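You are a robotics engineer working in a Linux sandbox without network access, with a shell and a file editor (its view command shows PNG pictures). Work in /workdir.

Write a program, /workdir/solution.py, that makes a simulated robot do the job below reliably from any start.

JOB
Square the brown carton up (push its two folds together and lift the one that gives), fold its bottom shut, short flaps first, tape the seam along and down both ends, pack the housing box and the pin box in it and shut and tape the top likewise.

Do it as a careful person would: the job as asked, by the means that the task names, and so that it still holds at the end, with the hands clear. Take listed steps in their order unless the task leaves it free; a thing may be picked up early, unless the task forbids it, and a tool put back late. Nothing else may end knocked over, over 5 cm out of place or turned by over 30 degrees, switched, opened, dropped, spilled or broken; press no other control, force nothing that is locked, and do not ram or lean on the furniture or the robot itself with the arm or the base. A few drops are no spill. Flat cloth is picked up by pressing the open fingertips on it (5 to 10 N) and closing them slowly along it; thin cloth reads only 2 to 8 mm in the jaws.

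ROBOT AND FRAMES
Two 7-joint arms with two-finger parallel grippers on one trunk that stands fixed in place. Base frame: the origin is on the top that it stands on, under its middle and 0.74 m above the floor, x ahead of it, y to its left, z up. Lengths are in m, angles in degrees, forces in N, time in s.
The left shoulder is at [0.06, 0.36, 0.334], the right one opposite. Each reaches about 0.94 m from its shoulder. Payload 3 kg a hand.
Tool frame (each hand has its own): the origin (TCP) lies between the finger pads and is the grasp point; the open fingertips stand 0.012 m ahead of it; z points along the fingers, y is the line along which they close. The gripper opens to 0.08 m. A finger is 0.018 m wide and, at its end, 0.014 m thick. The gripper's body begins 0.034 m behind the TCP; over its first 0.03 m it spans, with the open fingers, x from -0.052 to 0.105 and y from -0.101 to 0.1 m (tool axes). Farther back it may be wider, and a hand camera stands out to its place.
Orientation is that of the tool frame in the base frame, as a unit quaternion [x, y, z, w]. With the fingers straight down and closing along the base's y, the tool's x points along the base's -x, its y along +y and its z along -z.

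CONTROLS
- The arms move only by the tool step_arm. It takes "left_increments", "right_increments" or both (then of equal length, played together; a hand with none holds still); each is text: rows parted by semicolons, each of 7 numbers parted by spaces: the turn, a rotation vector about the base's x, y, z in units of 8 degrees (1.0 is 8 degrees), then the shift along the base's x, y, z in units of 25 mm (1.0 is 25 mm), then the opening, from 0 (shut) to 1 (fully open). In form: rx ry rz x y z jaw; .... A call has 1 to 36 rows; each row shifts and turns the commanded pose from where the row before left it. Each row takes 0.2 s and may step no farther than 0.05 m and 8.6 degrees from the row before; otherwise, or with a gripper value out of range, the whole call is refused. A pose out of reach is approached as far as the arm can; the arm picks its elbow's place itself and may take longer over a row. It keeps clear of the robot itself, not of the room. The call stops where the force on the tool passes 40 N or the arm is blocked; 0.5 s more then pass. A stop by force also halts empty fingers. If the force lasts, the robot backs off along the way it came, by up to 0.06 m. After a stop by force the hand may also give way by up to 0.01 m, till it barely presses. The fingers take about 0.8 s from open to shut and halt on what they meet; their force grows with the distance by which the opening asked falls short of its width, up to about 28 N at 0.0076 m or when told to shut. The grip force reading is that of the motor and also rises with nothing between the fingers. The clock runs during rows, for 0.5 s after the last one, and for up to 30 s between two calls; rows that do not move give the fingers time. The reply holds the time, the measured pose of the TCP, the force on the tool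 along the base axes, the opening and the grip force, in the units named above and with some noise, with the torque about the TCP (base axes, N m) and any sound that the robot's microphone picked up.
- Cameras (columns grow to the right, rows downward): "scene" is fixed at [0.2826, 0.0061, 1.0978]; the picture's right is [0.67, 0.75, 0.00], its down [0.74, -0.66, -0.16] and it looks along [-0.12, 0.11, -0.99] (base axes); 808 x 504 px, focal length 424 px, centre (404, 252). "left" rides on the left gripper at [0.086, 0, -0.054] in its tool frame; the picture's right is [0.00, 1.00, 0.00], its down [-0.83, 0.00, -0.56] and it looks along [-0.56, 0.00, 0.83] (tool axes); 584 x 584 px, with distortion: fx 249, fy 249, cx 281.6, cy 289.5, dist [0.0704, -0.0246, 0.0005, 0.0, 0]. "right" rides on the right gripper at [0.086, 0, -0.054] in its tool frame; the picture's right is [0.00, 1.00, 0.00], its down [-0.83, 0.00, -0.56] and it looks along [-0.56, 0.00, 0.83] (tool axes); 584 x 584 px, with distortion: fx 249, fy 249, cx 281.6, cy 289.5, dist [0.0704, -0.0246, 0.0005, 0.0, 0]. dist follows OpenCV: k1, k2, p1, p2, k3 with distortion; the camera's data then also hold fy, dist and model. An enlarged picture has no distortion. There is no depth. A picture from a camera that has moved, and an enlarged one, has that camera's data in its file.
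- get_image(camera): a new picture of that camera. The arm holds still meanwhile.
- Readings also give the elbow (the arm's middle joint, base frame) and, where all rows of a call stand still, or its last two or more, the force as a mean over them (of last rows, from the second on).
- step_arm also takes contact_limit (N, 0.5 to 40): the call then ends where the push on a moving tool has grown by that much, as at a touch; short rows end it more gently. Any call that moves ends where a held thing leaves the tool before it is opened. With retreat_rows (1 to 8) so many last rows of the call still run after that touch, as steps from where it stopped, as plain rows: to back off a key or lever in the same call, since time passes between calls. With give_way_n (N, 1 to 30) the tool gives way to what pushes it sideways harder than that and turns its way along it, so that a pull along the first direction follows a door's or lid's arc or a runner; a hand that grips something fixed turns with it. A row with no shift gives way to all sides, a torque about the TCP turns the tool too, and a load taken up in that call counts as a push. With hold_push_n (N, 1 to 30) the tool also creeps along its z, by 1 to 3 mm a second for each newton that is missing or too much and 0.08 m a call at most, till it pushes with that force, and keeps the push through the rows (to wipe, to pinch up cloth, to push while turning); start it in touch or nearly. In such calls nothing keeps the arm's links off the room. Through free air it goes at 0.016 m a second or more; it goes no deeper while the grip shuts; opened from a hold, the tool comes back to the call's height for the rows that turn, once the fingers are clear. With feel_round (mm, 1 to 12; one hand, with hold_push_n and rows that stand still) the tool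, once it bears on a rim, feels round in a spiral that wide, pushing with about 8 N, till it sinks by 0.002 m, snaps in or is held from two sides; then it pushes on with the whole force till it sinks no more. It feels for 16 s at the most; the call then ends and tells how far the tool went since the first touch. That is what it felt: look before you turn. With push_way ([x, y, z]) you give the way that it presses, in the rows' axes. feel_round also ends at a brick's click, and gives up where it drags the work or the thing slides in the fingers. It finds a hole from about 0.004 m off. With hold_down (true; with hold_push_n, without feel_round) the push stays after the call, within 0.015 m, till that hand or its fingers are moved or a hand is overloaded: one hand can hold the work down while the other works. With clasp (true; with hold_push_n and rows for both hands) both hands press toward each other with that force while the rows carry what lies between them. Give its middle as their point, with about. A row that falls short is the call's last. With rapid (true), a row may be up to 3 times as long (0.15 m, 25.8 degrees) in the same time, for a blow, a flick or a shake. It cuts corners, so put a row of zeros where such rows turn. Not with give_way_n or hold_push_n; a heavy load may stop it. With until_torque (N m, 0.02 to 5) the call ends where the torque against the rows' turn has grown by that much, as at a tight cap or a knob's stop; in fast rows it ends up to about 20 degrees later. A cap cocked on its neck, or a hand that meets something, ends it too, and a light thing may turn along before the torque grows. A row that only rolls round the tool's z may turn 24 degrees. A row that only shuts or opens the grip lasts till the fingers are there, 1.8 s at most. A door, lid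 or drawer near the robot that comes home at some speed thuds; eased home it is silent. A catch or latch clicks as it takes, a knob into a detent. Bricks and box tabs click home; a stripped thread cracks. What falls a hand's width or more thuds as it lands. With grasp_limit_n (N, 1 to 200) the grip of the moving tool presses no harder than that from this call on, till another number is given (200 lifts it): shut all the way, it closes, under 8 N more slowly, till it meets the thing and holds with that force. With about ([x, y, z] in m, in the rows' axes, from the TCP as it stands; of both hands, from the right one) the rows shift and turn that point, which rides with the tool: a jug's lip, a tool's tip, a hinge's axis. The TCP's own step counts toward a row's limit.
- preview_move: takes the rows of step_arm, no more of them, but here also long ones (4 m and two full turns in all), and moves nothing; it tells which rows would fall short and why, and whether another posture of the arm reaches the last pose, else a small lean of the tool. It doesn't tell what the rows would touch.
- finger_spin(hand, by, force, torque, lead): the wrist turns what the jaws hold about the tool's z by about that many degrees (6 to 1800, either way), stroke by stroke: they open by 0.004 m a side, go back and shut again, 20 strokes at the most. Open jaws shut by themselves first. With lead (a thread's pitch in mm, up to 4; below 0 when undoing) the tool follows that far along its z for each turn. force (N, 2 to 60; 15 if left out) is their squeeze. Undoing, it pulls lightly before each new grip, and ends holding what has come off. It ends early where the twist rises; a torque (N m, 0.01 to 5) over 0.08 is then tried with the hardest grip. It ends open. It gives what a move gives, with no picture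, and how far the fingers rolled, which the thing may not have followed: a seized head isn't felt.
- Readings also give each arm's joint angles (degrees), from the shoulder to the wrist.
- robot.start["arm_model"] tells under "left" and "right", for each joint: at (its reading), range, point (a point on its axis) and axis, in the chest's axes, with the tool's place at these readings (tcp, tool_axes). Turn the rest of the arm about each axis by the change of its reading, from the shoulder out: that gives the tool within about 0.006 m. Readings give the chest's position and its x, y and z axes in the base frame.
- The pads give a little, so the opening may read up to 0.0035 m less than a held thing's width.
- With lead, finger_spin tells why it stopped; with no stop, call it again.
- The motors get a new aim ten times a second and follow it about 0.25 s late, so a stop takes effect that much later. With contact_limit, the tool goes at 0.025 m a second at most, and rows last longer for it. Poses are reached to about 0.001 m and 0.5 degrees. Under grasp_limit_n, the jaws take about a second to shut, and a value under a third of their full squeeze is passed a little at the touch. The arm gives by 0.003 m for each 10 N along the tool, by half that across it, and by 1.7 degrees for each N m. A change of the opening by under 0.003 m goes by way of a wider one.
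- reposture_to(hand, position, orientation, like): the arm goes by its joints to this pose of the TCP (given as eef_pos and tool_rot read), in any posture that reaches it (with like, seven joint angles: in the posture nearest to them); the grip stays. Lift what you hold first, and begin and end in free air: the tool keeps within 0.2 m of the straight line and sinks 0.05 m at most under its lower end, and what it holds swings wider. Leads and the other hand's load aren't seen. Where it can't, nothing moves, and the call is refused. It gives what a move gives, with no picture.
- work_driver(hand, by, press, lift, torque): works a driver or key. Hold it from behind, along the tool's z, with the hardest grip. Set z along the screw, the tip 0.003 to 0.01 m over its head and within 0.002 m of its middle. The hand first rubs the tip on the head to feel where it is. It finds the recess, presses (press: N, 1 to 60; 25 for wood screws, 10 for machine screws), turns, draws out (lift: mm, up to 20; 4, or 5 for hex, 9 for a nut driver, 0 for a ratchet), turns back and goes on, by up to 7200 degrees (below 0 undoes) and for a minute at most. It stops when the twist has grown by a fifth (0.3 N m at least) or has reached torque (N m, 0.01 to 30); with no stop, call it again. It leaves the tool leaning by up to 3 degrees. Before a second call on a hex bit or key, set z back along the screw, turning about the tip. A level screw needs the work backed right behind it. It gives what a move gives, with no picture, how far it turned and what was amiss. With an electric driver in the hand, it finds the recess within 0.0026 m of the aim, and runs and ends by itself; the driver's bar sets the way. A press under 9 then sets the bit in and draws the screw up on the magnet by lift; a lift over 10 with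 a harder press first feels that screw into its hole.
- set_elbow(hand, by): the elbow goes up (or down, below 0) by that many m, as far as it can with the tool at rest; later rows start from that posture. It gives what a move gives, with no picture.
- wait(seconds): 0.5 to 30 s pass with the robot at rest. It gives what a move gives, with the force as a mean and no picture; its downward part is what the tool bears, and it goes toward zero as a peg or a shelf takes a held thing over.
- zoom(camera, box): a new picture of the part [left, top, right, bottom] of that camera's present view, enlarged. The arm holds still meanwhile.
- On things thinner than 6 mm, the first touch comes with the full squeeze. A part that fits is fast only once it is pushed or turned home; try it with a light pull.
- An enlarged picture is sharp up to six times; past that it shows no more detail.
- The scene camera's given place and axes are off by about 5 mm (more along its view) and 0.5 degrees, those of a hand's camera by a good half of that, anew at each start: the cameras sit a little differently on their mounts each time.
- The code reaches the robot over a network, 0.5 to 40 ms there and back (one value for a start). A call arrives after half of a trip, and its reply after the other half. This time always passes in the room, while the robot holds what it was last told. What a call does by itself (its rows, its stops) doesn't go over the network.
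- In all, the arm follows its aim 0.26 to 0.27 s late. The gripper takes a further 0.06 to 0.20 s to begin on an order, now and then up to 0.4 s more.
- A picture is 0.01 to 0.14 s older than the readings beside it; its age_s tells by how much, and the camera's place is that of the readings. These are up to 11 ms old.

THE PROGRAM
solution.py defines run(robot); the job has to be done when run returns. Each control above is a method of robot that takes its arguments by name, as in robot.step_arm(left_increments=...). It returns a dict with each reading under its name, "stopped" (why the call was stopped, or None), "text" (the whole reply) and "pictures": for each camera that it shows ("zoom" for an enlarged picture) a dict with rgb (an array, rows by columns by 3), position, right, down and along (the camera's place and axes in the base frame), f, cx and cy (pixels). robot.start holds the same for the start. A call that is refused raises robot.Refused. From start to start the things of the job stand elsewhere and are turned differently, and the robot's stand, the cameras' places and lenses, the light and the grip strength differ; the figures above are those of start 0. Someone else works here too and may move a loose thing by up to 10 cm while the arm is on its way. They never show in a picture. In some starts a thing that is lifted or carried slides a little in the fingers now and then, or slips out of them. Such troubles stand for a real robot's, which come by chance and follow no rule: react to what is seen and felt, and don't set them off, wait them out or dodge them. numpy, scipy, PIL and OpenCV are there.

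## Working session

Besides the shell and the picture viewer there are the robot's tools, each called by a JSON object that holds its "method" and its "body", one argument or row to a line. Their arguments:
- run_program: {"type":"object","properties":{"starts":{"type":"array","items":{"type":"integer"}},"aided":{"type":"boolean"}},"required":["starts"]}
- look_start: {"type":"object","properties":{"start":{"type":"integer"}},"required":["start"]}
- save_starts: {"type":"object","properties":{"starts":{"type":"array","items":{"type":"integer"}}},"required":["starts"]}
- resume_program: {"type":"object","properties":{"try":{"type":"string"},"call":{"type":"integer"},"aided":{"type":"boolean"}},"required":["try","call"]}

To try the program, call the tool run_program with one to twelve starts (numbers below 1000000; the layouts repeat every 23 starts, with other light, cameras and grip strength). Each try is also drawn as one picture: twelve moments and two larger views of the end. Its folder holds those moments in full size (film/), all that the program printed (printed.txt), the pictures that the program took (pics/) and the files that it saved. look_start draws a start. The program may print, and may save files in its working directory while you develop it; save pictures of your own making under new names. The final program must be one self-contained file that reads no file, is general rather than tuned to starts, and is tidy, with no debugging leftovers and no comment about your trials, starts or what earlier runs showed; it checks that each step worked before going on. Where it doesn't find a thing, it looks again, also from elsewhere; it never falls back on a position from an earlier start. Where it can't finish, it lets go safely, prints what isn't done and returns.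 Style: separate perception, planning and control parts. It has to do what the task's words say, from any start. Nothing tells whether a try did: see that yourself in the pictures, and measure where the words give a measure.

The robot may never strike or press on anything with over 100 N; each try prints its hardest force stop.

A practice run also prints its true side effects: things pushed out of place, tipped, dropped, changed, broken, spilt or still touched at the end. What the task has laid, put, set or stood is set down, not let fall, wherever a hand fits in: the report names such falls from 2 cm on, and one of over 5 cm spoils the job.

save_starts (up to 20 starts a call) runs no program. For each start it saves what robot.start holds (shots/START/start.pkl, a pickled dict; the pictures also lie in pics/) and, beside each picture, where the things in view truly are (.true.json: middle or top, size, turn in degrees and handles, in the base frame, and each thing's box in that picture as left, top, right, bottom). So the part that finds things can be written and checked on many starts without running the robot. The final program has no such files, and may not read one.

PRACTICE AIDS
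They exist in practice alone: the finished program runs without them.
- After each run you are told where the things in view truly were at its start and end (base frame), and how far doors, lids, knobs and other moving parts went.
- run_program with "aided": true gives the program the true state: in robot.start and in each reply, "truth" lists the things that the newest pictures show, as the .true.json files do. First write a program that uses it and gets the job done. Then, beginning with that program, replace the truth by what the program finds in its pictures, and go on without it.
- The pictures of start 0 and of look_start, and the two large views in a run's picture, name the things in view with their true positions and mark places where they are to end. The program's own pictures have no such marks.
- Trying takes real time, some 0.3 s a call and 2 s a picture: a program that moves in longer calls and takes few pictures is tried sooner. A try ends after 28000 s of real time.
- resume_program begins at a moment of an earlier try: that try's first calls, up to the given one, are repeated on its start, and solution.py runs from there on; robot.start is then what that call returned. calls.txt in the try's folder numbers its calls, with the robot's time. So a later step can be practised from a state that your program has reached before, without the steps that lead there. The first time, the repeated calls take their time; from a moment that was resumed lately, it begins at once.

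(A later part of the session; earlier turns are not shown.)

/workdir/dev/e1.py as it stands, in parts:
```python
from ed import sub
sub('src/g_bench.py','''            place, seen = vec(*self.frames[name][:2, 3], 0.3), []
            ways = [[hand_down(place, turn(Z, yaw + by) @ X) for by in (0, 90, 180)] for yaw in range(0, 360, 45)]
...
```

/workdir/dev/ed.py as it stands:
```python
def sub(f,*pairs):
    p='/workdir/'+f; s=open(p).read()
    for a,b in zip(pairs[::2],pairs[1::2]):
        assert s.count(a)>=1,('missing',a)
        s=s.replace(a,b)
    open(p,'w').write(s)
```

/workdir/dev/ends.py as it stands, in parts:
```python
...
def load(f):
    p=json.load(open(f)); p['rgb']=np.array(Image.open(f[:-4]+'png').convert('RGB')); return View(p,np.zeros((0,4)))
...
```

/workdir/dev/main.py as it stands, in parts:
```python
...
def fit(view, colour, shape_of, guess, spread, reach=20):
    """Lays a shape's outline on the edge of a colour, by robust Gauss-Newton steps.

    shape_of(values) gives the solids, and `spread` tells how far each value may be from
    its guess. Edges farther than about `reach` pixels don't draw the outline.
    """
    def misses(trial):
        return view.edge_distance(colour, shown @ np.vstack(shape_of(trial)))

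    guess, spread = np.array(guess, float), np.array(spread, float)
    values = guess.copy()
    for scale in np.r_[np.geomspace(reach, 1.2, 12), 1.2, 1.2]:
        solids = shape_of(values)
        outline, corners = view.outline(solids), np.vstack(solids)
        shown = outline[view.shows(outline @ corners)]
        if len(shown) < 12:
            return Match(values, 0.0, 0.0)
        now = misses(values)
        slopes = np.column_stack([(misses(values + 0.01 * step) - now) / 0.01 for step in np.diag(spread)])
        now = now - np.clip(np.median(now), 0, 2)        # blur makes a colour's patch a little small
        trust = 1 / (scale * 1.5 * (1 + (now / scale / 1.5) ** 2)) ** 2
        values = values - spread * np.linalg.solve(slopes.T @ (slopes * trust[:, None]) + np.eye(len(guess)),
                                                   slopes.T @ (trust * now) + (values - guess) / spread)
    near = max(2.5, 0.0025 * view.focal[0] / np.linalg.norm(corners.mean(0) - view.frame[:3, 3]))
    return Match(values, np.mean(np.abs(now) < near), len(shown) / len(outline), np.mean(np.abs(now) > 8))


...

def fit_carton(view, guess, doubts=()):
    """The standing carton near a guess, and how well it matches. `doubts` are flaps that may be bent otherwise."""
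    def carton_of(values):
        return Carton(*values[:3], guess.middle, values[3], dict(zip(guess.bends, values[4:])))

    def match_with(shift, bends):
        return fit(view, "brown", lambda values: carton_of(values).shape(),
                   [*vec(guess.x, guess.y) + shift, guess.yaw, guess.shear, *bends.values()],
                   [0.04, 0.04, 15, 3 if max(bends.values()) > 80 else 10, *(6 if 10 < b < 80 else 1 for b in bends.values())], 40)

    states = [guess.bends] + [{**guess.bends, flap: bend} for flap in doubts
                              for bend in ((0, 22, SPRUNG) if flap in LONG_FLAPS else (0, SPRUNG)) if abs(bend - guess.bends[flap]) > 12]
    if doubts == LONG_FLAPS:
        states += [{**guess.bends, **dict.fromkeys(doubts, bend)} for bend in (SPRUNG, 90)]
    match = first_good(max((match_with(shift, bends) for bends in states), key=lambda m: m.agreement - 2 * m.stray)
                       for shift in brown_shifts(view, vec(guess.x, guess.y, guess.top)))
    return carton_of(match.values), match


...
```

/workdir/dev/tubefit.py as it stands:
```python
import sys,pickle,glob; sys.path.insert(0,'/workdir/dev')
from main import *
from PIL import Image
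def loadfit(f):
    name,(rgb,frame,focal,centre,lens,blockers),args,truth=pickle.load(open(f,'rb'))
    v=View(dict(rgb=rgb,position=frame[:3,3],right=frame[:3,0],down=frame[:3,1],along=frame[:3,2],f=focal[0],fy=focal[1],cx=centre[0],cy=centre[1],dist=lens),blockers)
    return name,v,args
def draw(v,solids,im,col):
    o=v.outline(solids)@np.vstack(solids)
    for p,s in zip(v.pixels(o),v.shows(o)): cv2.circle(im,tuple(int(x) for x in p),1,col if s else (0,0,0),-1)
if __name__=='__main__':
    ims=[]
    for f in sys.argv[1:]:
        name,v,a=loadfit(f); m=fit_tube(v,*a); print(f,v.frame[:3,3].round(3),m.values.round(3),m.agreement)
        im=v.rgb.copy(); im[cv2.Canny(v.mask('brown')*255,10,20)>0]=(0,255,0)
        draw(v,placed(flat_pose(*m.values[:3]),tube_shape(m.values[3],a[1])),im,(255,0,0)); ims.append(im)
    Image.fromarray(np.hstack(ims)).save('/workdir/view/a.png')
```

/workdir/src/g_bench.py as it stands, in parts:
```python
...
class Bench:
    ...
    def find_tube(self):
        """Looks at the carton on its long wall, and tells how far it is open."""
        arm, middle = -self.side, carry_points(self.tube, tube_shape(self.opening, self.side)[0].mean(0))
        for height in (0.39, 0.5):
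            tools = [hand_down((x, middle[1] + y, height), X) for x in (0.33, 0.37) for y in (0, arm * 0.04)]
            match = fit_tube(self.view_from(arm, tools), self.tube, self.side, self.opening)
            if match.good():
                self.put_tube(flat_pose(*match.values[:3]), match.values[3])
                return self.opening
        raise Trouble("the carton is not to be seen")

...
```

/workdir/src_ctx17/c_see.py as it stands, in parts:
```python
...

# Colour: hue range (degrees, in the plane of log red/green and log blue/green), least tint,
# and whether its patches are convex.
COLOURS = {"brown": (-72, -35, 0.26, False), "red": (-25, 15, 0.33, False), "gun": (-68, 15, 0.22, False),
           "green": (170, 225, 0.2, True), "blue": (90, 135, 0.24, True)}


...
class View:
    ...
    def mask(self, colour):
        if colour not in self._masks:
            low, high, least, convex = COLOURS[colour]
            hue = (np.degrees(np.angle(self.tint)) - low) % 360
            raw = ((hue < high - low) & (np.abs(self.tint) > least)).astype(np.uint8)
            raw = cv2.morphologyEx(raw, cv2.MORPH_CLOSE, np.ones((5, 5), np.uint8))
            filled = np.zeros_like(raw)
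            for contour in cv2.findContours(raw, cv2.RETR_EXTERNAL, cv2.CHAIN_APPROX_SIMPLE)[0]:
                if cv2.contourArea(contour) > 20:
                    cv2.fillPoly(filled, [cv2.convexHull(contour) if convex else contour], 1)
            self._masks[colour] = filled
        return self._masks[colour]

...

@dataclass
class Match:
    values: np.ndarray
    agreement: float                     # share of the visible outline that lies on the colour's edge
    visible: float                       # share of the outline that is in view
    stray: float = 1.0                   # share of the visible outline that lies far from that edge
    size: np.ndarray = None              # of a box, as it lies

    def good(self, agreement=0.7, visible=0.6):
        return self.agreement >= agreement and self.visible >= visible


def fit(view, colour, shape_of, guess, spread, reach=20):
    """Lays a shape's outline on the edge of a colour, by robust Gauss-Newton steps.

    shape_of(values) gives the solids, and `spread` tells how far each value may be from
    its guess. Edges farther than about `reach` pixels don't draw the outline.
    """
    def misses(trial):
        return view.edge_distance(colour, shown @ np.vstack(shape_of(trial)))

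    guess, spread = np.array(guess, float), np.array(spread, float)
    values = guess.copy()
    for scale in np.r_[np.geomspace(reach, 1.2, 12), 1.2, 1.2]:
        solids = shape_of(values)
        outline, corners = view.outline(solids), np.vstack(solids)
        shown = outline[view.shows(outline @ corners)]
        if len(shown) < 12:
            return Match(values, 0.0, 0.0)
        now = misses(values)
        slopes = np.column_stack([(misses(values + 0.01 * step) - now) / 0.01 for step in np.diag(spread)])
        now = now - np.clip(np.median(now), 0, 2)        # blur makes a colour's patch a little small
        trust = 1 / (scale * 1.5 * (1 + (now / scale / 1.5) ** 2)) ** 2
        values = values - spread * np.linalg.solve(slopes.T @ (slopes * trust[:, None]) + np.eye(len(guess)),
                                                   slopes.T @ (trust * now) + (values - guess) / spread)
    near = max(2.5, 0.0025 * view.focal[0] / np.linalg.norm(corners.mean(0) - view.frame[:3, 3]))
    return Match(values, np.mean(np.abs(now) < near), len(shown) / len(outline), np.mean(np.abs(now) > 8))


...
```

```bash
cd /workdir; cat > /tmp/t3.py <<'E'
import sys; sys.path.insert(0,'/workdir/dev')
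from tubefit import *
import main,inspect
np.set_printoptions(precision=1,suppress=True,linewidth=200)
src=inspect.getsource(main.fit); f0=main.fit
ns=dict(main.__dict__); exec(src.replace('np.median(now), 0, 2)',f'np.median(now), 0, 5)'),ns); f1=ns['fit']
for run in sys.argv[1:]:
  for f in sorted(glob.glob(f'runs/{run}/fit_*.pkl')):
    if pickle.load(open(f,'rb'))[0]!='fit_carton': continue
    name,v,a=loadfit(f); R=[]
    for ff in (f0,f1):
        main.fit=ff; c,m=main.fit_carton(v,*a); R.append((m.values*[1000,1000,1,1,1,1,1,1],m.agreement))
    print(f[5:],R[0][0],f'{R[0][1]:.2f} ->',R[1][0]-R[0][0],f'{R[1][1]:.2f}',flush=True)
E
export OMP_NUM_THREADS=1; (python3 /tmp/t3.py 106_start43 101_start35 > /tmp/a.txt & python3 /tmp/t3.py 106_start42 100_start118 > /tmp/b.txt; wait); cat /tmp/a.txt /tmp/b.txt | cut -c1-170
```

```text
106_start43/fit_0182.pkl [201.    0.    0.1  -2.1   2.8   2.3   2.7   2.6] 0.87 -> [-0.8  0.8 -0.2  0.3 -2.2 -1.8 -2.  -1.9] 0.85
106_start43/fit_0184.pkl [201.2  -0.5   0.   -2.1   3.1   2.6   2.9   2.9] 0.89 -> [ 0.  0. -0.  0. -0. -0.  0. -0.] 0.89
106_start43/fit_0197.pkl [201.4  -1.    0.7  -2.7  46.    4.3   3.5   1.8] 0.93 -> [-0.9  1.1 -0.   0.1 -0.3 -1.2 -1.3 -0.3] 0.96
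106_start43/fit_0214.pkl [201.3   9.3   1.3  -2.4  95.    3.5   1.7   0.1] 0.98 -> [0. 0. 0. 0. 0. 0. 0. 0.] 0.98
106_start43/fit_0226.pkl [201.6   6.8   1.4  -2.4  94.8  45.2  -0.6  -0.5] 0.98 -> [0. 0. 0. 0. 0. 0. 0. 0.] 0.98
106_start43/fit_0243.pkl [202.9  -4.2   1.9  -2.1  94.7  94.9   2.   -0.2] 0.93 -> [-1.2 -0.2 -0.1 -0.1 -0.  -0.1 -2.1  1.4] 0.97
106_start43/fit_0257.pkl [205.7  -6.7   1.6  -2.4  94.7  94.9  52.2   2.8] 0.92 -> [ 2.4 -0.1 -0.1  0.1 -0.1 -0.1 -3.  -3. ] 1.00
106_start43/fit_0271.pkl [199.9  -7.4   1.1  -2.4  94.7  94.9  49.7  52.9] 0.91 -> [-0.1  0.3  0.6  0.3 -0.  -0.1 -0.9 -3.5] 0.99
106_start43/fit_0274.pkl [199.5  -7.    1.1  -2.2  94.6  94.9  48.2  53.2] 0.92 -> [ 0.3  0.1  0.5  0.1 -0.  -0.1  0.3 -4.1] 0.99
106_start43/fit_0286.pkl [199.2  47.8   2.5  -2.4  94.7  94.9  46.   55.2] 0.87 -> [ 0.3 -1.3  0.1  0.1  0.   0.   1.9 -7.5] 0.98
106_start43/fit_0361.pkl [197.6  46.1   2.8  -2.4  94.6  94.9  54.1  59.7] 0.94 -> [ 0.5  0.2 -0.2  0.3 -0.  -0.1  0.7 -3.1] 0.99
106_start43/fit_0373.pkl [199.1  49.6   2.1  -2.6  94.6  94.9  60.4  62.6] 0.91 -> [ 0.2 -1.  -0.1  0.3  0.   0.  -6.  -7.1] 0.99
106_start43/fit_0493.pkl [200.2  50.    3.1  -4.1  90.2  90.3  89.7  89.9] 0.84 -> [-0.1  1.   0.1  1.4 -0.3 -0.5  0.1  0.2] 0.89
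106_start43/fit_0514.pkl [200.2  50.1   3.   -4.6  90.4  90.5  89.3  89.8] 0.84 -> [-0.   0.6  0.2  1.3 -0.3 -0.6  0.   0.2] 0.87
106_start43/fit_0523.pkl [199.3   0.7  -1.6  -4.6  90.5  90.6  88.9  89.6] 0.80 -> [ 0.2  1.   0.4  1.9 -0.3 -0.3  0.3  0.2] 0.85
106_start43/fit_0546.pkl [201.3  -0.1  -0.9   2.3   2.7   1.9   2.7   2.6] 0.87 -> [ 0.9  0.7  0.2 -0.3 -2.3 -1.7 -1.9 -2.1] 0.85
106_start43/fit_0548.pkl [201.8  -0.4  -0.9   2.4   3.    2.    2.9   2.9] 0.88 -> [-0.1  0.1  0.  -0.  -0.1 -0.1 -0.2  0. ] 0.88
106_start43/fit_0566.pkl [202.8   2.4  -1.    2.2   5.    2.7   2.5   2.5] 0.92 -> [-0.   0.3  0.  -0.  -0.2 -0.  -0.2 -0.2] 0.92
106_start43/fit_0569.pkl [202.9   1.1  -0.9   2.4   4.9   3.3   2.5   2.4] 0.92 -> [ 0.1  0.6  0.1 -0.1 -0.3 -0.1 -0.4 -0.5] 0.95
106_start43/fit_0591.pkl [202.6   1.9  -1.    2.3   5.    3.1   2.6   2.3] 0.91 -> [-0.   0.5  0.1 -0.1 -0.3 -0.1 -0.4 -0.4] 0.92
106_start43/fit_0593.pkl [203.3   1.3  -1.    2.4   5.1   3.1   2.6   2.3] 0.91 -> [-0.   0.6  0.  -0.1 -0.4 -0.1 -0.5 -0.5] 0.93
106_start43/fit_0604.pkl [202.7   2.3  -1.    2.1  46.3   4.2   2.3   3.5] 0.92 -> [ 0.9  1.1  0.1 -0.3 -0.7 -1.2 -0.4 -1.3] 0.93
106_start43/fit_0621.pkl [203.    3.3  -1.    2.1  95.    2.6  -0.2   1.3] 0.98 -> [0. 0. 0. 0. 0. 0. 0. 0.] 0.98
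106_start43/fit_0633.pkl [202.6   4.8  -1.1   2.1  94.8  45.3  -1.2  -0.9] 1.00 -> [0. 0. 0. 0. 0. 0. 0. 0.] 1.00
106_start43/fit_0650.pkl [202.8   2.9  -1.3   2.3  94.6  94.8   1.6  -0.9] 0.95 -> [-1.5 -0.3 -0.  -0.2 -0.  -0.  -2.6  1.5] 0.97
106_start43/fit_0664.pkl [207.2   1.   -1.5   2.1  94.6  94.8  52.6   1. ] 0.94 -> [ 1.7 -0.  -0.1 -0.  -0.1 -0.1 -2.3 -2.3] 0.99
106_start43/fit_0678.pkl [204.1   1.3  -0.3   2.2  94.6  94.7  48.6  53.2] 0.93 -> [ 0.  -0.  -0.2 -0.1 -0.1 -0.  -0.3 -2.5] 0.98
106_start43/fit_0681.pkl [204.4   1.6  -0.3   2.1  94.6  94.7  48.   53.2] 0.93 -> [-0.2 -0.1 -0.2 -0.1 -0.1 -0.   0.1 -2.9] 0.99
106_start43/fit_0693.pkl [193.7  38.9  -1.9   2.6  94.6  94.7  46.5  54.7] 0.87 -> [-0.  -1.   0.1 -0.5  0.   0.   1.5 -6.5] 0.97
106_start43/fit_0703.pkl [192.9  42.2  -1.6   2.4  94.6  94.7  46.9  56.6] 0.86 -> [ 0.1 -1.2 -0.  -0.1  0.   0.   2.  -8.1] 0.97
106_start43/fit_0713.pkl [192.2  43.7  -1.5   2.5  94.6  94.7  46.3  57.8] 0.86 -> [-0.1 -1.3  0.  -0.3  0.   0.   2.1 -9.2] 0.98
106_start43/fit_0815.pkl [191.5  43.6  -1.4   4.1  90.2  90.2  89.9  89.6] 0.82 -> [ 0.   0.7 -0.2 -1.7 -0.3 -0.4  0.3  0.2] 0.90
101_start35/fit_0147.pkl [198.8   0.2  -0.4  -1.   -0.1  -0.1  -0.   -0.1] 0.96 -> [0. 0. 0. 0. 0. 0. 0. 0.] 0.96
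101_start35/fit_0150.pkl [198.6   0.2  -0.3  -1.   -0.   -0.2  -0.   -0.2] 0.96 -> [-0. -0.  0. -0. -0.  0. -0.  0.] 0.96
101_start35/fit_0160.pkl [196.6   0.9  -0.9  -2.2  -0.2  45.4  -0.1  -0.5] 0.98 -> [0. 0. 0. 0. 0. 0. 0. 0.] 0.98
101_start35/fit_0177.pkl [198.3 -10.1  -2.8  -1.4   0.3  95.    0.2  -0.1] 0.98 -> [-0.1 -0.1 -0.  -0.  -0.3  0.  -0.2 -0.1] 0.98
101_start35/fit_0187.pkl [200.2  -8.7  -1.7  -2.4  45.4  94.9  -0.1  -1.4] 0.97 -> [-0.1  0.   0.  -0.  -0.1  0.  -0.1  0. ] 0.97
101_start35/fit_0204.pkl [201.4   4.4  -2.   -2.1  95.   94.7  -0.1  -1.2] 0.99 -> [ 0. -0. -0.  0.  0. -0.  0. -0.] 0.99
101_start35/fit_0215.pkl [208.1   3.5  -2.   -2.2  94.9  94.6  14.6  -0.9] 0.99 -> [0. 0. 0. 0. 0. 0. 0. 0.] 0.99
101_start35/fit_0223.pkl [209.7   2.9  -2.2  -2.   94.9  94.5  47.2  -1.6] 0.93 -> [0. 0. 0. 0. 0. 0. 0. 0.] 0.93
101_start35/fit_0234.pkl [230.    1.5  -1.9  -1.7  94.8  94.4  49.   14.9] 0.62 -> [0. 0. 0. 0. 0. 0. 0. 0.] 0.62
101_start35/fit_0236.pkl [207.4   2.2   0.9  -3.8  94.8  94.3  48.3  48. ] 0.66 -> [0. 0. 0. 0. 0. 0. 0. 0.] 0.66
101_start35/fit_0244.pkl [198.3   3.2  -1.8  -1.7  94.9  94.4  90.3  89.4] 0.92 -> [0. 0. 0. 0. 0. 0. 0. 0.] 0.92
101_start35/fit_0247.pkl [199.5   3.3  -1.7  -1.9  94.9  94.4  90.6  45. ] 0.98 -> [0. 0. 0. 0. 0. 0. 0. 0.] 0.98
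101_start35/fit_0261.pkl [243.    0.7  -0.7  -2.3  94.9  94.3  90.7  45.7] 1.00 -> [ 0. -0.  0. -0.  0. -0.  0. -0.] 1.00
101_start35/fit_0272.pkl [234.9 -50.9  -6.4  -1.5  94.9  94.3  90.7  45.2] 1.00 -> [ 0. -0.  0. -0.  0. -0.  0. -0.] 1.00
101_start35/fit_0282.pkl [221.7 -52.1   0.2  -2.4  94.9  94.2  90.7  45.2] 0.94 -> [-0.  0. -0.  0.  0. -0. -0.  0.] 0.94
101_start35/fit_0292.pkl [190.8 -48.1  -5.7  -1.7  94.9  94.2  90.7  45.3] 0.93 -> [0. 0. 0. 0. 0. 0. 0. 0.] 0.93
101_start35/fit_0302.pkl [188.5 -47.8  -4.6  -1.3  94.9  94.2  90.7  45.4] 0.92 -> [0. 0. 0. 0. 0. 0. 0. 0.] 0.92
101_start35/fit_0398.pkl [188.3 -47.   -3.6  -1.6  90.   89.9  90.   89.6] 0.90 -> [0. 0. 0. 0. 0. 0. 0. 0.] 0.90
101_start35/fit_0420.pkl [187.9 -47.3  -3.6  -1.7  90.   89.8  90.   89.2] 0.89 -> [0. 0. 0. 0. 0. 0. 0. 0.] 0.89
101_start35/fit_0430.pkl [199.8   0.7   3.2  -1.7  90.   89.8  89.9  88.8] 0.90 -> [0. 0. 0. 0. 0. 0. 0. 0.] 0.90
101_start35/fit_0440.pkl [200.4   1.2   2.8  -1.8  90.   89.6  89.9  88.5] 0.89 -> [0. 0. 0. 0. 0. 0. 0. 0.] 0.89
101_start35/fit_0450.pkl [199.8   1.3   2.3  -1.8  90.   89.5  90.   88.2] 0.91 -> [0. 0. 0. 0. 0. 0. 0. 0.] 0.91
101_start35/fit_0471.pkl [204.7  -2.    0.2   2.    0.4   0.1  -0.7   2.1] 0.93 -> [ 2.6 -0.   0.   0.  -0.3 -0.5  1.1 -2. ] 0.93
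101_start35/fit_0473.pkl [203.6  -1.8   0.3   2.    0.6   0.5  -1.3   3.2] 0.93 -> [0. 0. 0. 0. 0. 0. 0. 0.] 0.93
101_start35/fit_0491.pkl [203.3  -2.    0.1   2.1   0.4   0.7  -0.8   2.7] 0.96 -> [0. 0. 0. 0. 0. 0. 0. 0.] 0.96
101_start35/fit_0494.pkl [203.7  -2.    0.    2.1   0.5   0.7  -0.4   2.4] 0.97 -> [0. 0. 0. 0. 0. 0. 0. 0.] 0.97
101_start35/fit_0517.pkl [204.   -2.1   0.1   2.    0.5   0.6  -0.3   2.1] 0.96 -> [0. 0. 0. 0. 0. 0. 0. 0.] 0.96
101_start35/fit_0519.pkl [204.7  -1.8   0.1   2.    0.5   0.5  -0.    1.7] 0.97 -> [0. 0. 0. 0. 0. 0. 0. 0.] 0.97
101_start35/fit_0529.pkl [206.   -0.5   0.2   1.9   0.3  45.5   0.3   1.3] 0.96 -> [-0.  0.  0. -0.  0. -0. -0. -0.] 0.96
101_start35/fit_0546.pkl [202.5  -1.7   0.4   2.    2.3  95.    0.1   0.4] 0.97 -> [0. 0. 0. 0. 0. 0. 0. 0.] 0.97
101_start35/fit_0557.pkl [204.2  -3.4   0.6   1.9  45.7  94.8  -0.1  -0.7] 0.99 -> [0. 0. 0. 0. 0. 0. 0. 0.] 0.99
101_start35/fit_0574.pkl [204.1  -2.    0.4   1.9  95.   94.7   0.2  -0.8] 1.00 -> [0. 0. 0. 0. 0. 0. 0. 0.] 1.00
101_start35/fit_0585.pkl [207.9   0.1   0.8   1.9  94.9  94.6  47.4  -1.5] 0.99 -> [0. 0. 0. 0. 0. 0. 0. 0.] 0.99
101_start35/fit_0598.pkl [198.7  -0.7   0.1   1.9  94.8  94.5  46.8  46.9] 1.00 -> [0. 0. 0. 0. 0. 0. 0. 0.] 1.00
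101_start35/fit_0601.pkl [198.9  -0.9   0.1   1.9  94.8  94.5  47.1  46.7] 0.99 -> [0. 0. 0. 0. 0. 0. 0. 0.] 0.99
101_start35/fit_0613.pkl [186.1 -17.3  -3.9   2.   94.8  94.4  46.4  45.9] 1.00 -> [0. 0. 0. 0. 0. 0. 0. 0.] 1.00
101_start35/fit_0623.pkl [185.5 -17.9  -3.9   2.   94.8  94.4  46.4  45.9] 0.99 -> [0. 0. 0. 0. 0. 0. 0. 0.] 0.99
101_start35/fit_0633.pkl [185.2 -18.2  -3.9   2.   94.8  94.3  46.2  45.8] 0.99 -> [0. 0. 0. 0. 0. 0. 0. 0.] 0.99
101_start35/fit_0724.pkl [185.4 -19.   -4.    2.   90.   89.9  89.5  90.1] 0.89 -> [0. 0. 0. 0. 0. 0. 0. 0.] 0.89
106_start42/fit_0185.pkl [200.5   0.4   0.1  -1.9   1.9   2.    0.5   1.7] 0.91 -> [ 1.5 -0.2 -0.   0.1 -1.1 -0.9  0.4 -2.4] 0.93
106_start42/fit_0188.pkl [200.3   0.3   0.1  -1.9   1.8   2.1   0.6   1.8] 0.94 -> [ 0.1  0.   0.   0.  -0.  -0.1  0.  -0.1] 0.94
106_start42/fit_0202.pkl [201.3   0.7   0.4  -2.4  45.6   2.3   1.1  -0.2] 0.96 -> [-0.5  0.6 -0.   0.1 -0.2 -0.7 -0.8 -0. ] 1.00
106_start42/fit_0219.pkl [205.3  11.3   1.   -2.4  95.    3.2   1.   -0.4] 0.98 -> [ 0.   0.1 -0.   0.   0.  -0.1 -0.1 -0.1] 0.98
106_start42/fit_0231.pkl [205.3  12.6   1.4  -2.4  94.9  46.8  -0.5   0.5] 0.96 -> [ 1.  -0.9 -0.1  0.1 -0.1 -1.2  0.7 -1.4] 0.97
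106_start42/fit_0248.pkl [205.   -1.1   1.8  -2.2  94.8  94.8  -0.7  -0.8] 0.99 -> [-0.3  0.1 -0.  -0.1  0.   0.  -0.4  0.2] 1.00
106_start42/fit_0262.pkl [205.   -1.7   1.1  -2.3  94.6  94.7  49.3   0.3] 0.97 -> [ 0.9 -0.   0.   0.   0.   0.  -1.2 -1.1] 1.00
106_start42/fit_0275.pkl [202.7  -3.6   1.2  -2.3  94.6  94.6  48.1  49.8] 0.97 -> [ 0.   0.  -0.   0.1  0.   0.   0.1 -1.5] 1.00
106_start42/fit_0277.pkl [202.9  -3.5   1.1  -2.3  94.5  94.5  47.7  49.3] 0.99 -> [ 0.1  0.1  0.1  0.1  0.   0.   0.2 -1.3] 0.99
106_start42/fit_0287.pkl [199.   47.7   2.7  -2.3  94.6  94.5  47.   47.5] 0.98 -> [ 0.  -0.3  0.   0.  -0.   0.   0.2  0.1] 0.99
106_start42/fit_0395.pkl [200.1  49.    3.9  -2.9  89.9  89.7  89.7  90.1] 0.89 -> [-0.1  0.  -0.1  0.3 -0.   0.  -0.   0. ] 0.90
106_start42/fit_0417.pkl [200.   48.7   4.   -2.8  89.8  89.4  89.4  90.1] 0.89 -> [-0.1  0.1 -0.2  0.4 -0.   0.1 -0.   0. ] 0.90
106_start42/fit_0426.pkl [200.    0.7  -3.4  -2.4  89.7  89.2  89.2  90.1] 0.91 -> [ 0.1 -0.  -0.1  0.1 -0.   0.  -0.1  0.1] 0.89
106_start42/fit_0435.pkl [201.    0.3  -0.9  -2.3  89.6  89.   89.   90.2] 0.91 -> [ 0.  -0.  -0.1  0.1 -0.   0.  -0.1  0. ] 0.91
106_start42/fit_0456.pkl [204.7  -1.1   0.4   2.1   1.2   0.7   1.4   1.3] 0.91 -> [-0.9  0.1  0.  -0.1 -0.8 -0.5 -1.5  0.1] 0.92
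106_start42/fit_0459.pkl [203.6  -1.    0.4   2.2   1.7   0.7   0.9   2.5] 0.90 -> [0. 0. 0. 0. 0. 0. 0. 0.] 0.90
106_start42/fit_0477.pkl [202.9  -0.6   0.2   2.3   2.6   1.4   0.7   1.9] 0.95 -> [0. 0. 0. 0. 0. 0. 0. 0.] 0.95
106_start42/fit_0479.pkl [203.1  -0.8   0.3   2.2   2.8   1.4   0.8   1.9] 0.91 -> [0. 0. 0. 0. 0. 0. 0. 0.] 0.91
106_start42/fit_0502.pkl [203.6  -0.4   0.3   2.2   2.8   1.3   1.2   1.5] 0.96 -> [0. 0. 0. 0. 0. 0. 0. 0.] 0.96
106_start42/fit_0504.pkl [203.4  -0.2   0.3   2.2   2.9   1.2   1.1   1.4] 0.95 -> [-0.   0.   0.  -0.  -0.1  0.  -0.1 -0.1] 0.95
106_start42/fit_0515.pkl [205.5  -3.8  -0.2   2.   45.5   1.2   1.    1.4] 0.98 -> [ 0.  0.  0. -0. -0. -0. -0. -0.] 0.98
106_start42/fit_0532.pkl [207.   -1.8  -0.2   2.1  95.    1.8   0.8   1.3] 0.97 -> [0. 0. 0. 0. 0. 0. 0. 0.] 0.97
106_start42/fit_0544.pkl [206.2  -0.3  -0.3   2.   94.8  45.9   1.1   0.1] 0.99 -> [-0.3 -0.3  0.   0.1  0.  -0.5 -0.5  0.2] 1.00
106_start42/fit_0561.pkl [206.2  -4.2  -0.4   2.1  94.6  94.8   0.4  -0.2] 1.00 -> [-0.1 -0.  -0.  -0.   0.   0.  -0.1  0.1] 1.00
106_start42/fit_0575.pkl [206.4  -3.7  -0.6   2.   94.5  94.7  49.5  -0.1] 0.97 -> [ 0.6 -0.1 -0.1 -0.   0.   0.  -0.8 -0.8] 1.00
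106_start42/fit_0589.pkl [205.   -4.1  -0.5   2.1  94.4  94.6  47.3  49.3] 1.00 -> [ 0.  -0.  -0.  -0.1  0.   0.   0.1 -0.9] 1.00
106_start42/fit_0592.pkl [205.5  -3.3  -0.4   2.1  94.3  94.5  47.5  49.6] 0.99 -> [ 0.  -0.  -0.  -0.1  0.   0.   0.  -0.7] 1.00
106_start42/fit_0604.pkl [192.8  41.2  -0.9   2.3  94.4  94.5  47.2  46.7] 0.98 -> [-0.  -0.3  0.  -0.1 -0.   0.   0.4  0.3] 0.99
106_start42/fit_0614.pkl [191.8  43.   -1.1   2.4  94.4  94.5  47.   47.5] 0.97 -> [-0.  -0.4  0.  -0.1 -0.   0.   0.5  0.2] 0.97
106_start42/fit_0624.pkl [191.7  43.9  -1.1   2.4  94.4  94.5  47.1  46.9] 0.97 -> [-0.  -0.3  0.  -0.1 -0.   0.   0.3  0.3] 0.99
106_start42/fit_0725.pkl [190.9  46.   -1.2   2.3  89.9  89.9  90.1  89.7] 0.91 -> [-0.   0.   0.1 -0.1 -0.   0.1  0.  -0.1] 0.91
100_start118/fit_0165.pkl [198.8   1.    0.1  -1.    2.2   1.9   0.2   2.7] 0.91 -> [ 2.8  0.2  0.  -0.1 -1.8 -1.2 -0.3 -2.9] 0.92
100_start118/fit_0168.pkl [199.1   1.3   0.1  -1.    2.5   1.9   0.3   2.8] 0.91 -> [-0.  0.  0. -0. -0. -0. -0.  0.] 0.91
100_start118/fit_0177.pkl [201.    2.5   0.2  -2.3   3.4  45.6   1.8   1.3] 0.89 -> [-0.8 -0.9  0.  -0.1 -1.1 -0.3 -1.1 -0.1] 0.91
100_start118/fit_0194.pkl [201.9  -7.1  -0.7  -2.2   2.1  95.    0.5   0.4] 0.98 -> [0. 0. 0. 0. 0. 0. 0. 0.] 0.98
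100_start118/fit_0204.pkl [203.8  -6.3  -0.5  -2.5  45.3  94.8  -0.6  -1.8] 0.95 -> [0. 0. 0. 0. 0. 0. 0. 0.] 0.95
100_start118/fit_0221.pkl [203.5   2.8   0.3  -2.   95.   94.9   1.5   0.2] 0.89 -> [-0.   1.   0.  -0.1  0.  -0.2 -1.  -1. ] 0.98
100_start118/fit_0232.pkl [206.5   5.5   0.9  -2.2  94.9  94.8  51.    2. ] 0.95 -> [ 1.6  0.  -0.1  0.1 -0.  -0.  -1.9 -2. ] 1.00
100_start118/fit_0245.pkl [202.2   5.8   0.3  -2.7  94.8  94.8  48.8  52.1] 0.94 -> [ 0.2  0.5  0.2  0.5  0.  -0.1 -0.  -2.7] 0.99
100_start118/fit_0248.pkl [201.5   5.5   0.2  -2.6  94.8  94.8  48.2  52.5] 0.94 -> [ 0.4  0.4  0.3  0.4 -0.  -0.1  0.4 -3.6] 0.99
100_start118/fit_0260.pkl [190.8 -49.5  -5.4  -1.7  94.8  94.9  46.9  50.7] 0.91 -> [-0.   0.9 -0.2  0.3  0.  -0.   0.9 -3.1] 0.98
100_start118/fit_0270.pkl [189.8 -48.8  -4.6  -1.   94.8  94.9  46.4  50.3] 0.91 -> [ 0.   0.8 -0.1  0.3  0.  -0.   1.2 -2.6] 0.98
100_start118/fit_0308.pkl [189.6 -49.   -3.9   0.8  94.8  94.9  53.3  54.6] 0.93 -> [ 0.1  0.8 -0.1  0.2  0.  -0.   1.4  0.1] 1.00
100_start118/fit_0414.pkl [190.6 -47.2  -3.6   1.3  90.   90.1  89.9  90.1] 0.85 -> [-0.5 -1.6  0.4 -1.4  0.  -0.1  0.1 -0.1] 0.90
100_start118/fit_0435.pkl [190.8 -47.1  -3.6   1.7  90.   90.1  89.6  90.1] 0.86 -> [-0.4 -1.1  0.4 -1.6  0.  -0.1  0.2 -0.1] 0.89
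100_start118/fit_0445.pkl [199.   -2.4   1.7   0.9  90.   90.2  89.6  90.1] 0.87 -> [ 0.1 -1.3 -0.2 -1.   0.  -0.   0.2  0. ] 0.90
100_start118/fit_0469.pkl [204.    0.1   0.6   0.3   2.1   2.    2.4   1.8] 0.88 -> [ 0.9 -1.2 -0.   0.2 -2.1 -2.  -2.  -2. ] 0.87
100_start118/fit_0470.pkl [204.3   0.5   0.6   0.2   2.4   2.1   2.8   2.1] 0.88 -> [-0.3 -0.1 -0.   0.  -0.2 -0.2 -0.4  0. ] 0.88
100_start118/fit_0489.pkl [205.1   1.6   0.4   0.5   3.    1.8   2.9   2. ] 0.95 -> [0. 0. 0. 0. 0. 0. 0. 0.] 0.95
100_start118/fit_0492.pkl [205.2   1.3   0.5   0.4   3.3   1.7   2.9   1.9] 0.94 -> [ 0. -0. -0.  0. -0.  0.  0.  0.] 0.94
100_start118/fit_0514.pkl [205.5   1.7   0.5   0.4   3.4   1.7   3.1   1.7] 0.94 -> [0. 0. 0. 0. 0. 0. 0. 0.] 0.94
100_start118/fit_0516.pkl [205.3   1.5   0.4   0.4   3.3   1.8   3.1   1.5] 0.93 -> [ 0.  0.  0. -0.  0. -0.  0. -0.] 0.93
100_start118/fit_0526.pkl [203.2  -0.2   0.9   0.3   3.5  45.6   1.7   2.8] 0.95 -> [ 0.4 -0.5 -0.   0.1 -0.6 -0.3 -0.  -0.6] 0.98
100_start118/fit_0543.pkl [205.9  -2.2   0.4   0.4   2.1  95.    0.9   1.7] 0.98 -> [0. 0. 0. 0. 0. 0. 0. 0.] 0.98
100_start118/fit_0554.pkl [207.2  -5.    0.4   0.2  44.4  94.8   0.4   0.1] 1.00 -> [0. 0. 0. 0. 0. 0. 0. 0.] 1.00
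100_start118/fit_0571.pkl [207.5  -3.9   0.4   0.6  95.   95.    2.3   1.9] 0.94 -> [-0.1  0.7  0.  -0.2  0.  -0.2 -0.9 -0.8] 0.96
100_start118/fit_0582.pkl [212.2  -1.1   0.3   0.4  94.9  94.9  51.3   2.8] 0.95 -> [ 1.2  0.  -0.  -0.   0.   0.  -1.7 -1.7] 0.99
100_start118/fit_0595.pkl [209.7  -1.4   0.1   0.3  94.8  94.8  48.7  52.3] 0.94 -> [-0.1 -0.   0.1 -0.1  0.  -0.  -0.6 -2.5] 0.99
100_start118/fit_0598.pkl [209.7  -1.6   0.2   0.3  94.7  94.7  48.   52.2] 0.94 -> [-0.1 -0.1 -0.  -0.1  0.  -0.   0.2 -1.7] 0.98
100_start118/fit_0610.pkl [185.4 -23.2  -4.9   0.5  94.7  94.8  46.7  52.3] 0.96 -> [ 0.1  0.8  0.  -0.1  0.  -0.   1.  -4.1] 0.98
100_start118/fit_0620.pkl [185.5 -23.3  -4.9   0.5  94.7  94.8  46.5  52.9] 0.93 -> [ 0.1  0.9  0.  -0.1  0.  -0.   1.2 -4.7] 0.98
100_start118/fit_0630.pkl [185.4 -23.1  -4.8   0.5  94.7  94.8  46.7  52.1] 0.96 -> [ 0.2  0.8  0.  -0.1  0.  -0.   1.  -4. ] 0.98
100_start118/fit_0724.pkl [185.5 -22.2  -5.6   0.8  90.   90.1  90.   90.1] 0.82 -> [-0.5 -1.4  0.5 -0.3  0.  -0.1 -0.1 -0. ] 0.89
```

```bash
cd /workdir; python3 - <<'E'
import sys; sys.path.insert(0,'dev')
from ed import sub
sub('src/c_see.py','''# Colour: hue range (degrees, in the plane of log red/green and log blue/green), least tint,
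# and whether its patches are convex.
COLOURS = {"brown": (-72, -35, 0.26, False), "red": (-25, 15, 0.33, False), "gun": (-68, 15, 0.22, False),
           "green": (170, 225, 0.2, True), "blue": (90, 135, 0.24, True)}
''','''@dataclass
class Colour:
    low: float                           # hue in degrees, in the plane of log red/green and log blue/green
    high: float
    least_tint: float
    convex: bool = False                 # are its patches
    fringe: float = 2                    # pixels that blur may take off a patch


COLOURS = {"brown": Colour(-72, -35, 0.26, fringe=5), "red": Colour(-25, 15, 0.33), "gun": Colour(-68, 15, 0.22),
           "green": Colour(170, 225, 0.2, convex=True), "blue": Colour(90, 135, 0.24, convex=True)}
''','''            low, high, least, convex = COLOURS[colour]
            hue = (np.degrees(np.angle(self.tint)) - low) % 360
            raw = ((hue < high - low) & (np.abs(self.tint) > least)).astype(np.uint8)''','''            wanted = COLOURS[colour]
            hue = (np.degrees(np.angle(self.tint)) - wanted.low) % 360
            raw = ((hue < wanted.high - wanted.low) & (np.abs(self.tint) > wanted.least_tint)).astype(np.uint8)''',
'cv2.convexHull(contour) if convex else','cv2.convexHull(contour) if wanted.convex else',
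'''np.clip(np.median(now), 0, 2)        # blur makes a colour's patch a little small''','''np.clip(np.median(now), 0, COLOURS[colour].fringe)''')
sub('src/g_bench.py','for x in (0.33, 0.37) for y','for x in (0.37, 0.39) for y')
E
python3 dev/build.py; grep -n -B9 -A3 "^While" runs/106_start26/log.txt | cut -c1-260; echo; grep -n -B6 -A3 "^While" runs/106_start32/log.txt | cut -c1-260; echo;  grep -n -B14 -A12 "^While" runs/106_start43/log.txt | cut -c1-260
```

```text
289-   [421|pic36] find_box [0.251, 0.267, 180.115] a1.00 v1.00 | 
290-   [421|pic36] find_box [0.248, 0.27, 9.112] a0.56 v1.00 | 
291-   [421|pic36] find_box [0.212, 0.282, 179.517] a0.79 v1.00 | 
292-   [421|pic36] find_box [0.266, 0.368, 178.33] a1.00 v1.00 | 
293-   [421|pic36] find_box [0.264, 0.368, 194.189] a0.61 v1.00 | 
294-   [421|pic36] find_box [0.25, 0.363, 179.806] a0.52 v1.00 | 
295-   [422] l p[0.2429, 0.3316, 0.4499] F[0.8, -0.2, -0.9] o0.0001 T0.01 M[-0.2, -0.2, -0.3] g34 q[32, -72, -11, 151, -10, 101, -19] r p[0.4115, -0.3596, 0.7908] F[0.4, 0.5, 0.9] o0.0002 T0.02 M[0.0, 0.0, 0.1] g35 q[0, -40, 0, 100, 0, 80, -20] 
296-   [422] plan left 0.23 [32, 16, -25, 167, 73, 92, -178]
297-   [429] l p[0.2032, 0.1568, 0.1288] F[0.1, 0.5, 0.6] o0.0001 T-0.04 g34 q[-22, 15, 26, 168, 69, 78, -174] r p[0.2131, -0.1526, 0.1267] F[-0.8, -0.5, -0.4] o0.0002 T0.02 g34 q[7, 17, 0, 163, 68, 86, -175] {'contact_limit': 15} stopped in row 3 (left hand):
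298:While trying to turn the carton upright: a hand met something beside the carton.
299-   [430] l p[0.2039, 0.1575, 0.2477] F[0.3, 0.0, 0.8] o0.0001 T0.0 g34 q[-68, -77, 81, 174, 90, 162, -165]  left hand out of reach, approached as far as the arm can: row 13 (row 13: the arm would meet the robot's body; short by 0.01 m and 0.0 degrees)
300-   [431] r p[0.2136, -0.1527, 0.3073] F[0.3, 0.5, 0.5] o0.0002 T-0.01 g35 q[5, -31, -3, 174, 65, 102, -140] 
301-   [443|pic37] fit_carton [0.2, 0.002, 2.068, -1.808, 90.0, 89.84, 90.403, 88.81] a0.90 v1.00 | 

13-   [38|pic9] find_box [0.254, 0.135, 35.954] a0.68 v1.00 | 
14-   [38|pic9] find_box [0.258, 0.137, 22.111] a0.34 v1.00 | 
15-   [38|pic9] find_box [0.263, 0.146, 36.01] a0.60 v1.00 | 
16-   [38] plan right 0.38 [-8, 81, 92, 123, -81, 87, -100]
17-   [39] r p[0.2504, 0.1336, 0.0887] F[-0.2, 0.4, 0.3] o0.0759 q[-7, 80, 81, 124, -87, 78, -100] 
18-   [40] r p[0.2534, 0.1341, 0.0523] F[0.7, 0.9, -0.2] o0.0759 q[-6, 81, 77, 123, -90, 74, -100] {'contact_limit': 6} stopped in row 9 (right hand): the force on the tool changed by as much as was asked; the commanded pose now lies on the row's line, as far 
19:While trying to set the boxes aside: a finger met something beside the pin box.
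20-   [41] l p[0.4122, 0.3597, 0.7904] F[-0.5, 0.0, -0.7] o0.0799 M[0.2, 0.1, -0.2] q[0, -40, 0, 100, 0, 80, -20] 
21-   [42] r p[0.2525, 0.1342, 0.0523] F[0.1, 0.1, 0.2] o0.0802 M[-0.1, 0.0, 0.1] q[-6, 81, 77, 123, -90, 74, -100] 
22-   [43] r p[0.253, 0.1325, 0.2307] F[1.0, 0.0, 0.3] o0.0802 q[-10, 74, 97, 123, -72, 87, -103] 

202-   [304] r p[0.2018, -0.0017, 0.2005] F[-1.6, -2.5, 12.6] rp
203-   [305] r p[0.2019, -0.0016, 0.2005] F[-0.3, -1.9, 11.4] rp
204-   [306|pic28] find_gun [0.086, 0.537, 190.698] a0.88 v0.91 | 
205-   [307] r p[0.2019, -0.0016, 0.2005] F[-0.9, -2.9, 11.4] rp
206-   [308] r p[0.2019, -0.0016, 0.2005] F[-0.6, -3.0, 9.3] rp
207-   [309] r p[0.202, -0.0016, 0.2005] F[-0.5, -3.0, 12.4] rp
208-   [310] r p[0.202, -0.0015, 0.2005] F[-0.5, -2.4, 12.4] rp
209-   [311] l p[0.1169, 0.5586, 0.0724] F[0.3, 0.0, -0.2] o0.0604 M[0.2, -0.2, -0.1] q[-5, 26, -67, 157, -145, -23, -94] r p[0.2021, -0.0015, 0.2005] F[-0.6, -2.6, 12.3] o0.0253 M[-0.1, -2.6, 11.8] q[-34, 67, 102, 151, -68, 76, -156] 
210-   [312] l p[0.1164, 0.5574, 0.0252] F[-0.2, 0.0, 0.3] o0.0604 q[-24, 29, -48, 156, -136, -14, -104] r p[0.2021, -0.0015, 0.2005] F[0.0, -3.4, 12.3] o0.0253 q[-34, 67, 102, 151, -68, 76, -156] {'contact_limit': 6}
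211-   [313] l p[0.1177, 0.5581, 0.0182] F[1.2, 0.4, 2.2] o0.0604 q[-30, 28, -44, 157, -135, -12, -106] r p[0.2021, -0.0015, 0.2005] F[-0.4, -1.1, 9.5] o0.0253 q[-34, 67, 102, 151, -68, 76, -156] {'contact_limit': 3} stopped in row 11 (left hand): the force on
212-   [314] l p[0.1179, 0.5578, 0.0182] F[0.8, 1.1, 2.5] o0.0221 T-0.12 M[0.2, 1.0, 2.5] g36 q[-30, 28, -44, 157, -134, -12, -106] r p[0.2018, -0.0014, 0.2005] F[-0.5, -2.6, 11.7] o0.0253 M[-0.2, -2.4, 11.6] q[-34, 67, 102, 151, -68, 76, -156] 
213-   [315] l p[0.1168, 0.5578, 0.0724] F[-0.2, -0.1, -4.5] o0.0221 T0.11 g36 q[-4, 27, -67, 157, -145, -23, -93] r p[0.2018, -0.0013, 0.2005] F[0.2, -4.0, 12.0] o0.0253 q[-34, 67, 102, 151, -68, 76, -156] 
214-   [316] r p[0.202, -0.0013, 0.2005] F[-0.2, -2.5, 9.1] rp
215-   [317] r p[0.202, -0.0013, 0.2005] F[-0.7, -2.5, 12.0] rp stopped (left hand): the held thing left the tool; the commanded pose is now the measured one
216:While trying to tape the bottom: a thing slipped out of the fingers.
217-   [318] l p[0.2928, 0.7055, 0.2534] F[-0.6, 0.7, -0.2] o0.0 T-0.01 g28 q[46, 4, -109, 130, -164, -33, -105] r p[0.202, -0.0013, 0.2005] F[-0.4, -2.4, 11.3] o0.0256 q[-34, 67, 102, 151, -68, 76, -156]  left hand out of reach, approached as far as the arm c
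218-   [319] r p[0.2024, -0.0011, 0.2008] F[0.2, -0.8, 9.4] o0.0593 M[0.3, -1.0, 9.8] q[-34, 67, 102, 151, -68, 76, -156] 
219-   [320] r p[0.2011, -0.0021, 0.3159] F[-0.1, -0.1, 0.5] o0.0603 q[-36, 68, 119, 144, -54, 88, -159] 
220-   [330|pic29] find_gun [0.248, 0.684, 147.745] a0.91 v0.82 | 
221-   [336] l p[0.284, 0.6786, 0.0717] F[0.2, 0.9, -1.1] o0.0594 M[0.0, 0.0, -0.3] q[5, 16, -52, 156, 0, 16, 101] 
222-   [337] l p[0.2845, 0.6785, 0.0249] F[-0.7, 0.1, 0.0] o0.0594 q[-9, 25, -35, 154, 10, 8, 96] {'contact_limit': 6}
223-   [338] l p[0.2851, 0.6786, 0.0186] F[-1.1, -0.4, 2.2] o0.0594 q[-12, 26, -32, 154, 11, 7, 95] {'contact_limit': 3} stopped in row 10 (left hand): the force on the tool changed by as much as was asked; the commanded pose now lies on the row's line, as far
224-   [339] l p[0.2847, 0.6785, 0.0185] F[0.9, -0.5, 2.8] o0.022 T-0.21 M[1.5, -0.0, 2.5] g36 q[-12, 26, -32, 154, 11, 8, 95] 
225-   [340] l p[0.2839, 0.678, 0.0714] F[-0.3, -0.5, -4.8] o0.022 T-0.05 g36 q[7, 17, -54, 156, 2, 16, 100] 
226-   [340] plan left 0.30 [-10, 23, -60, 156, -155, -21, -82]
227-   [342] REFUSED reposture_to it found no way there; nothing moved left [-15, 14, -56, 131, -82, -6, 4] [-26, 12, -57, 119, -119, -17, -48] jm:15.950 dex:0.006 base:0.261@0/10 s12-8 self:0.181@0/10 s12-1 other:0.450@0/10 s0-0
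228-   [343] l p[0.3326, 0.8889, 0.2615] F[1.1, 0.1, -4.1] o0.022 T0.02 g36 q[-18, 13, -55, 129, -85, -8, -10] 
```

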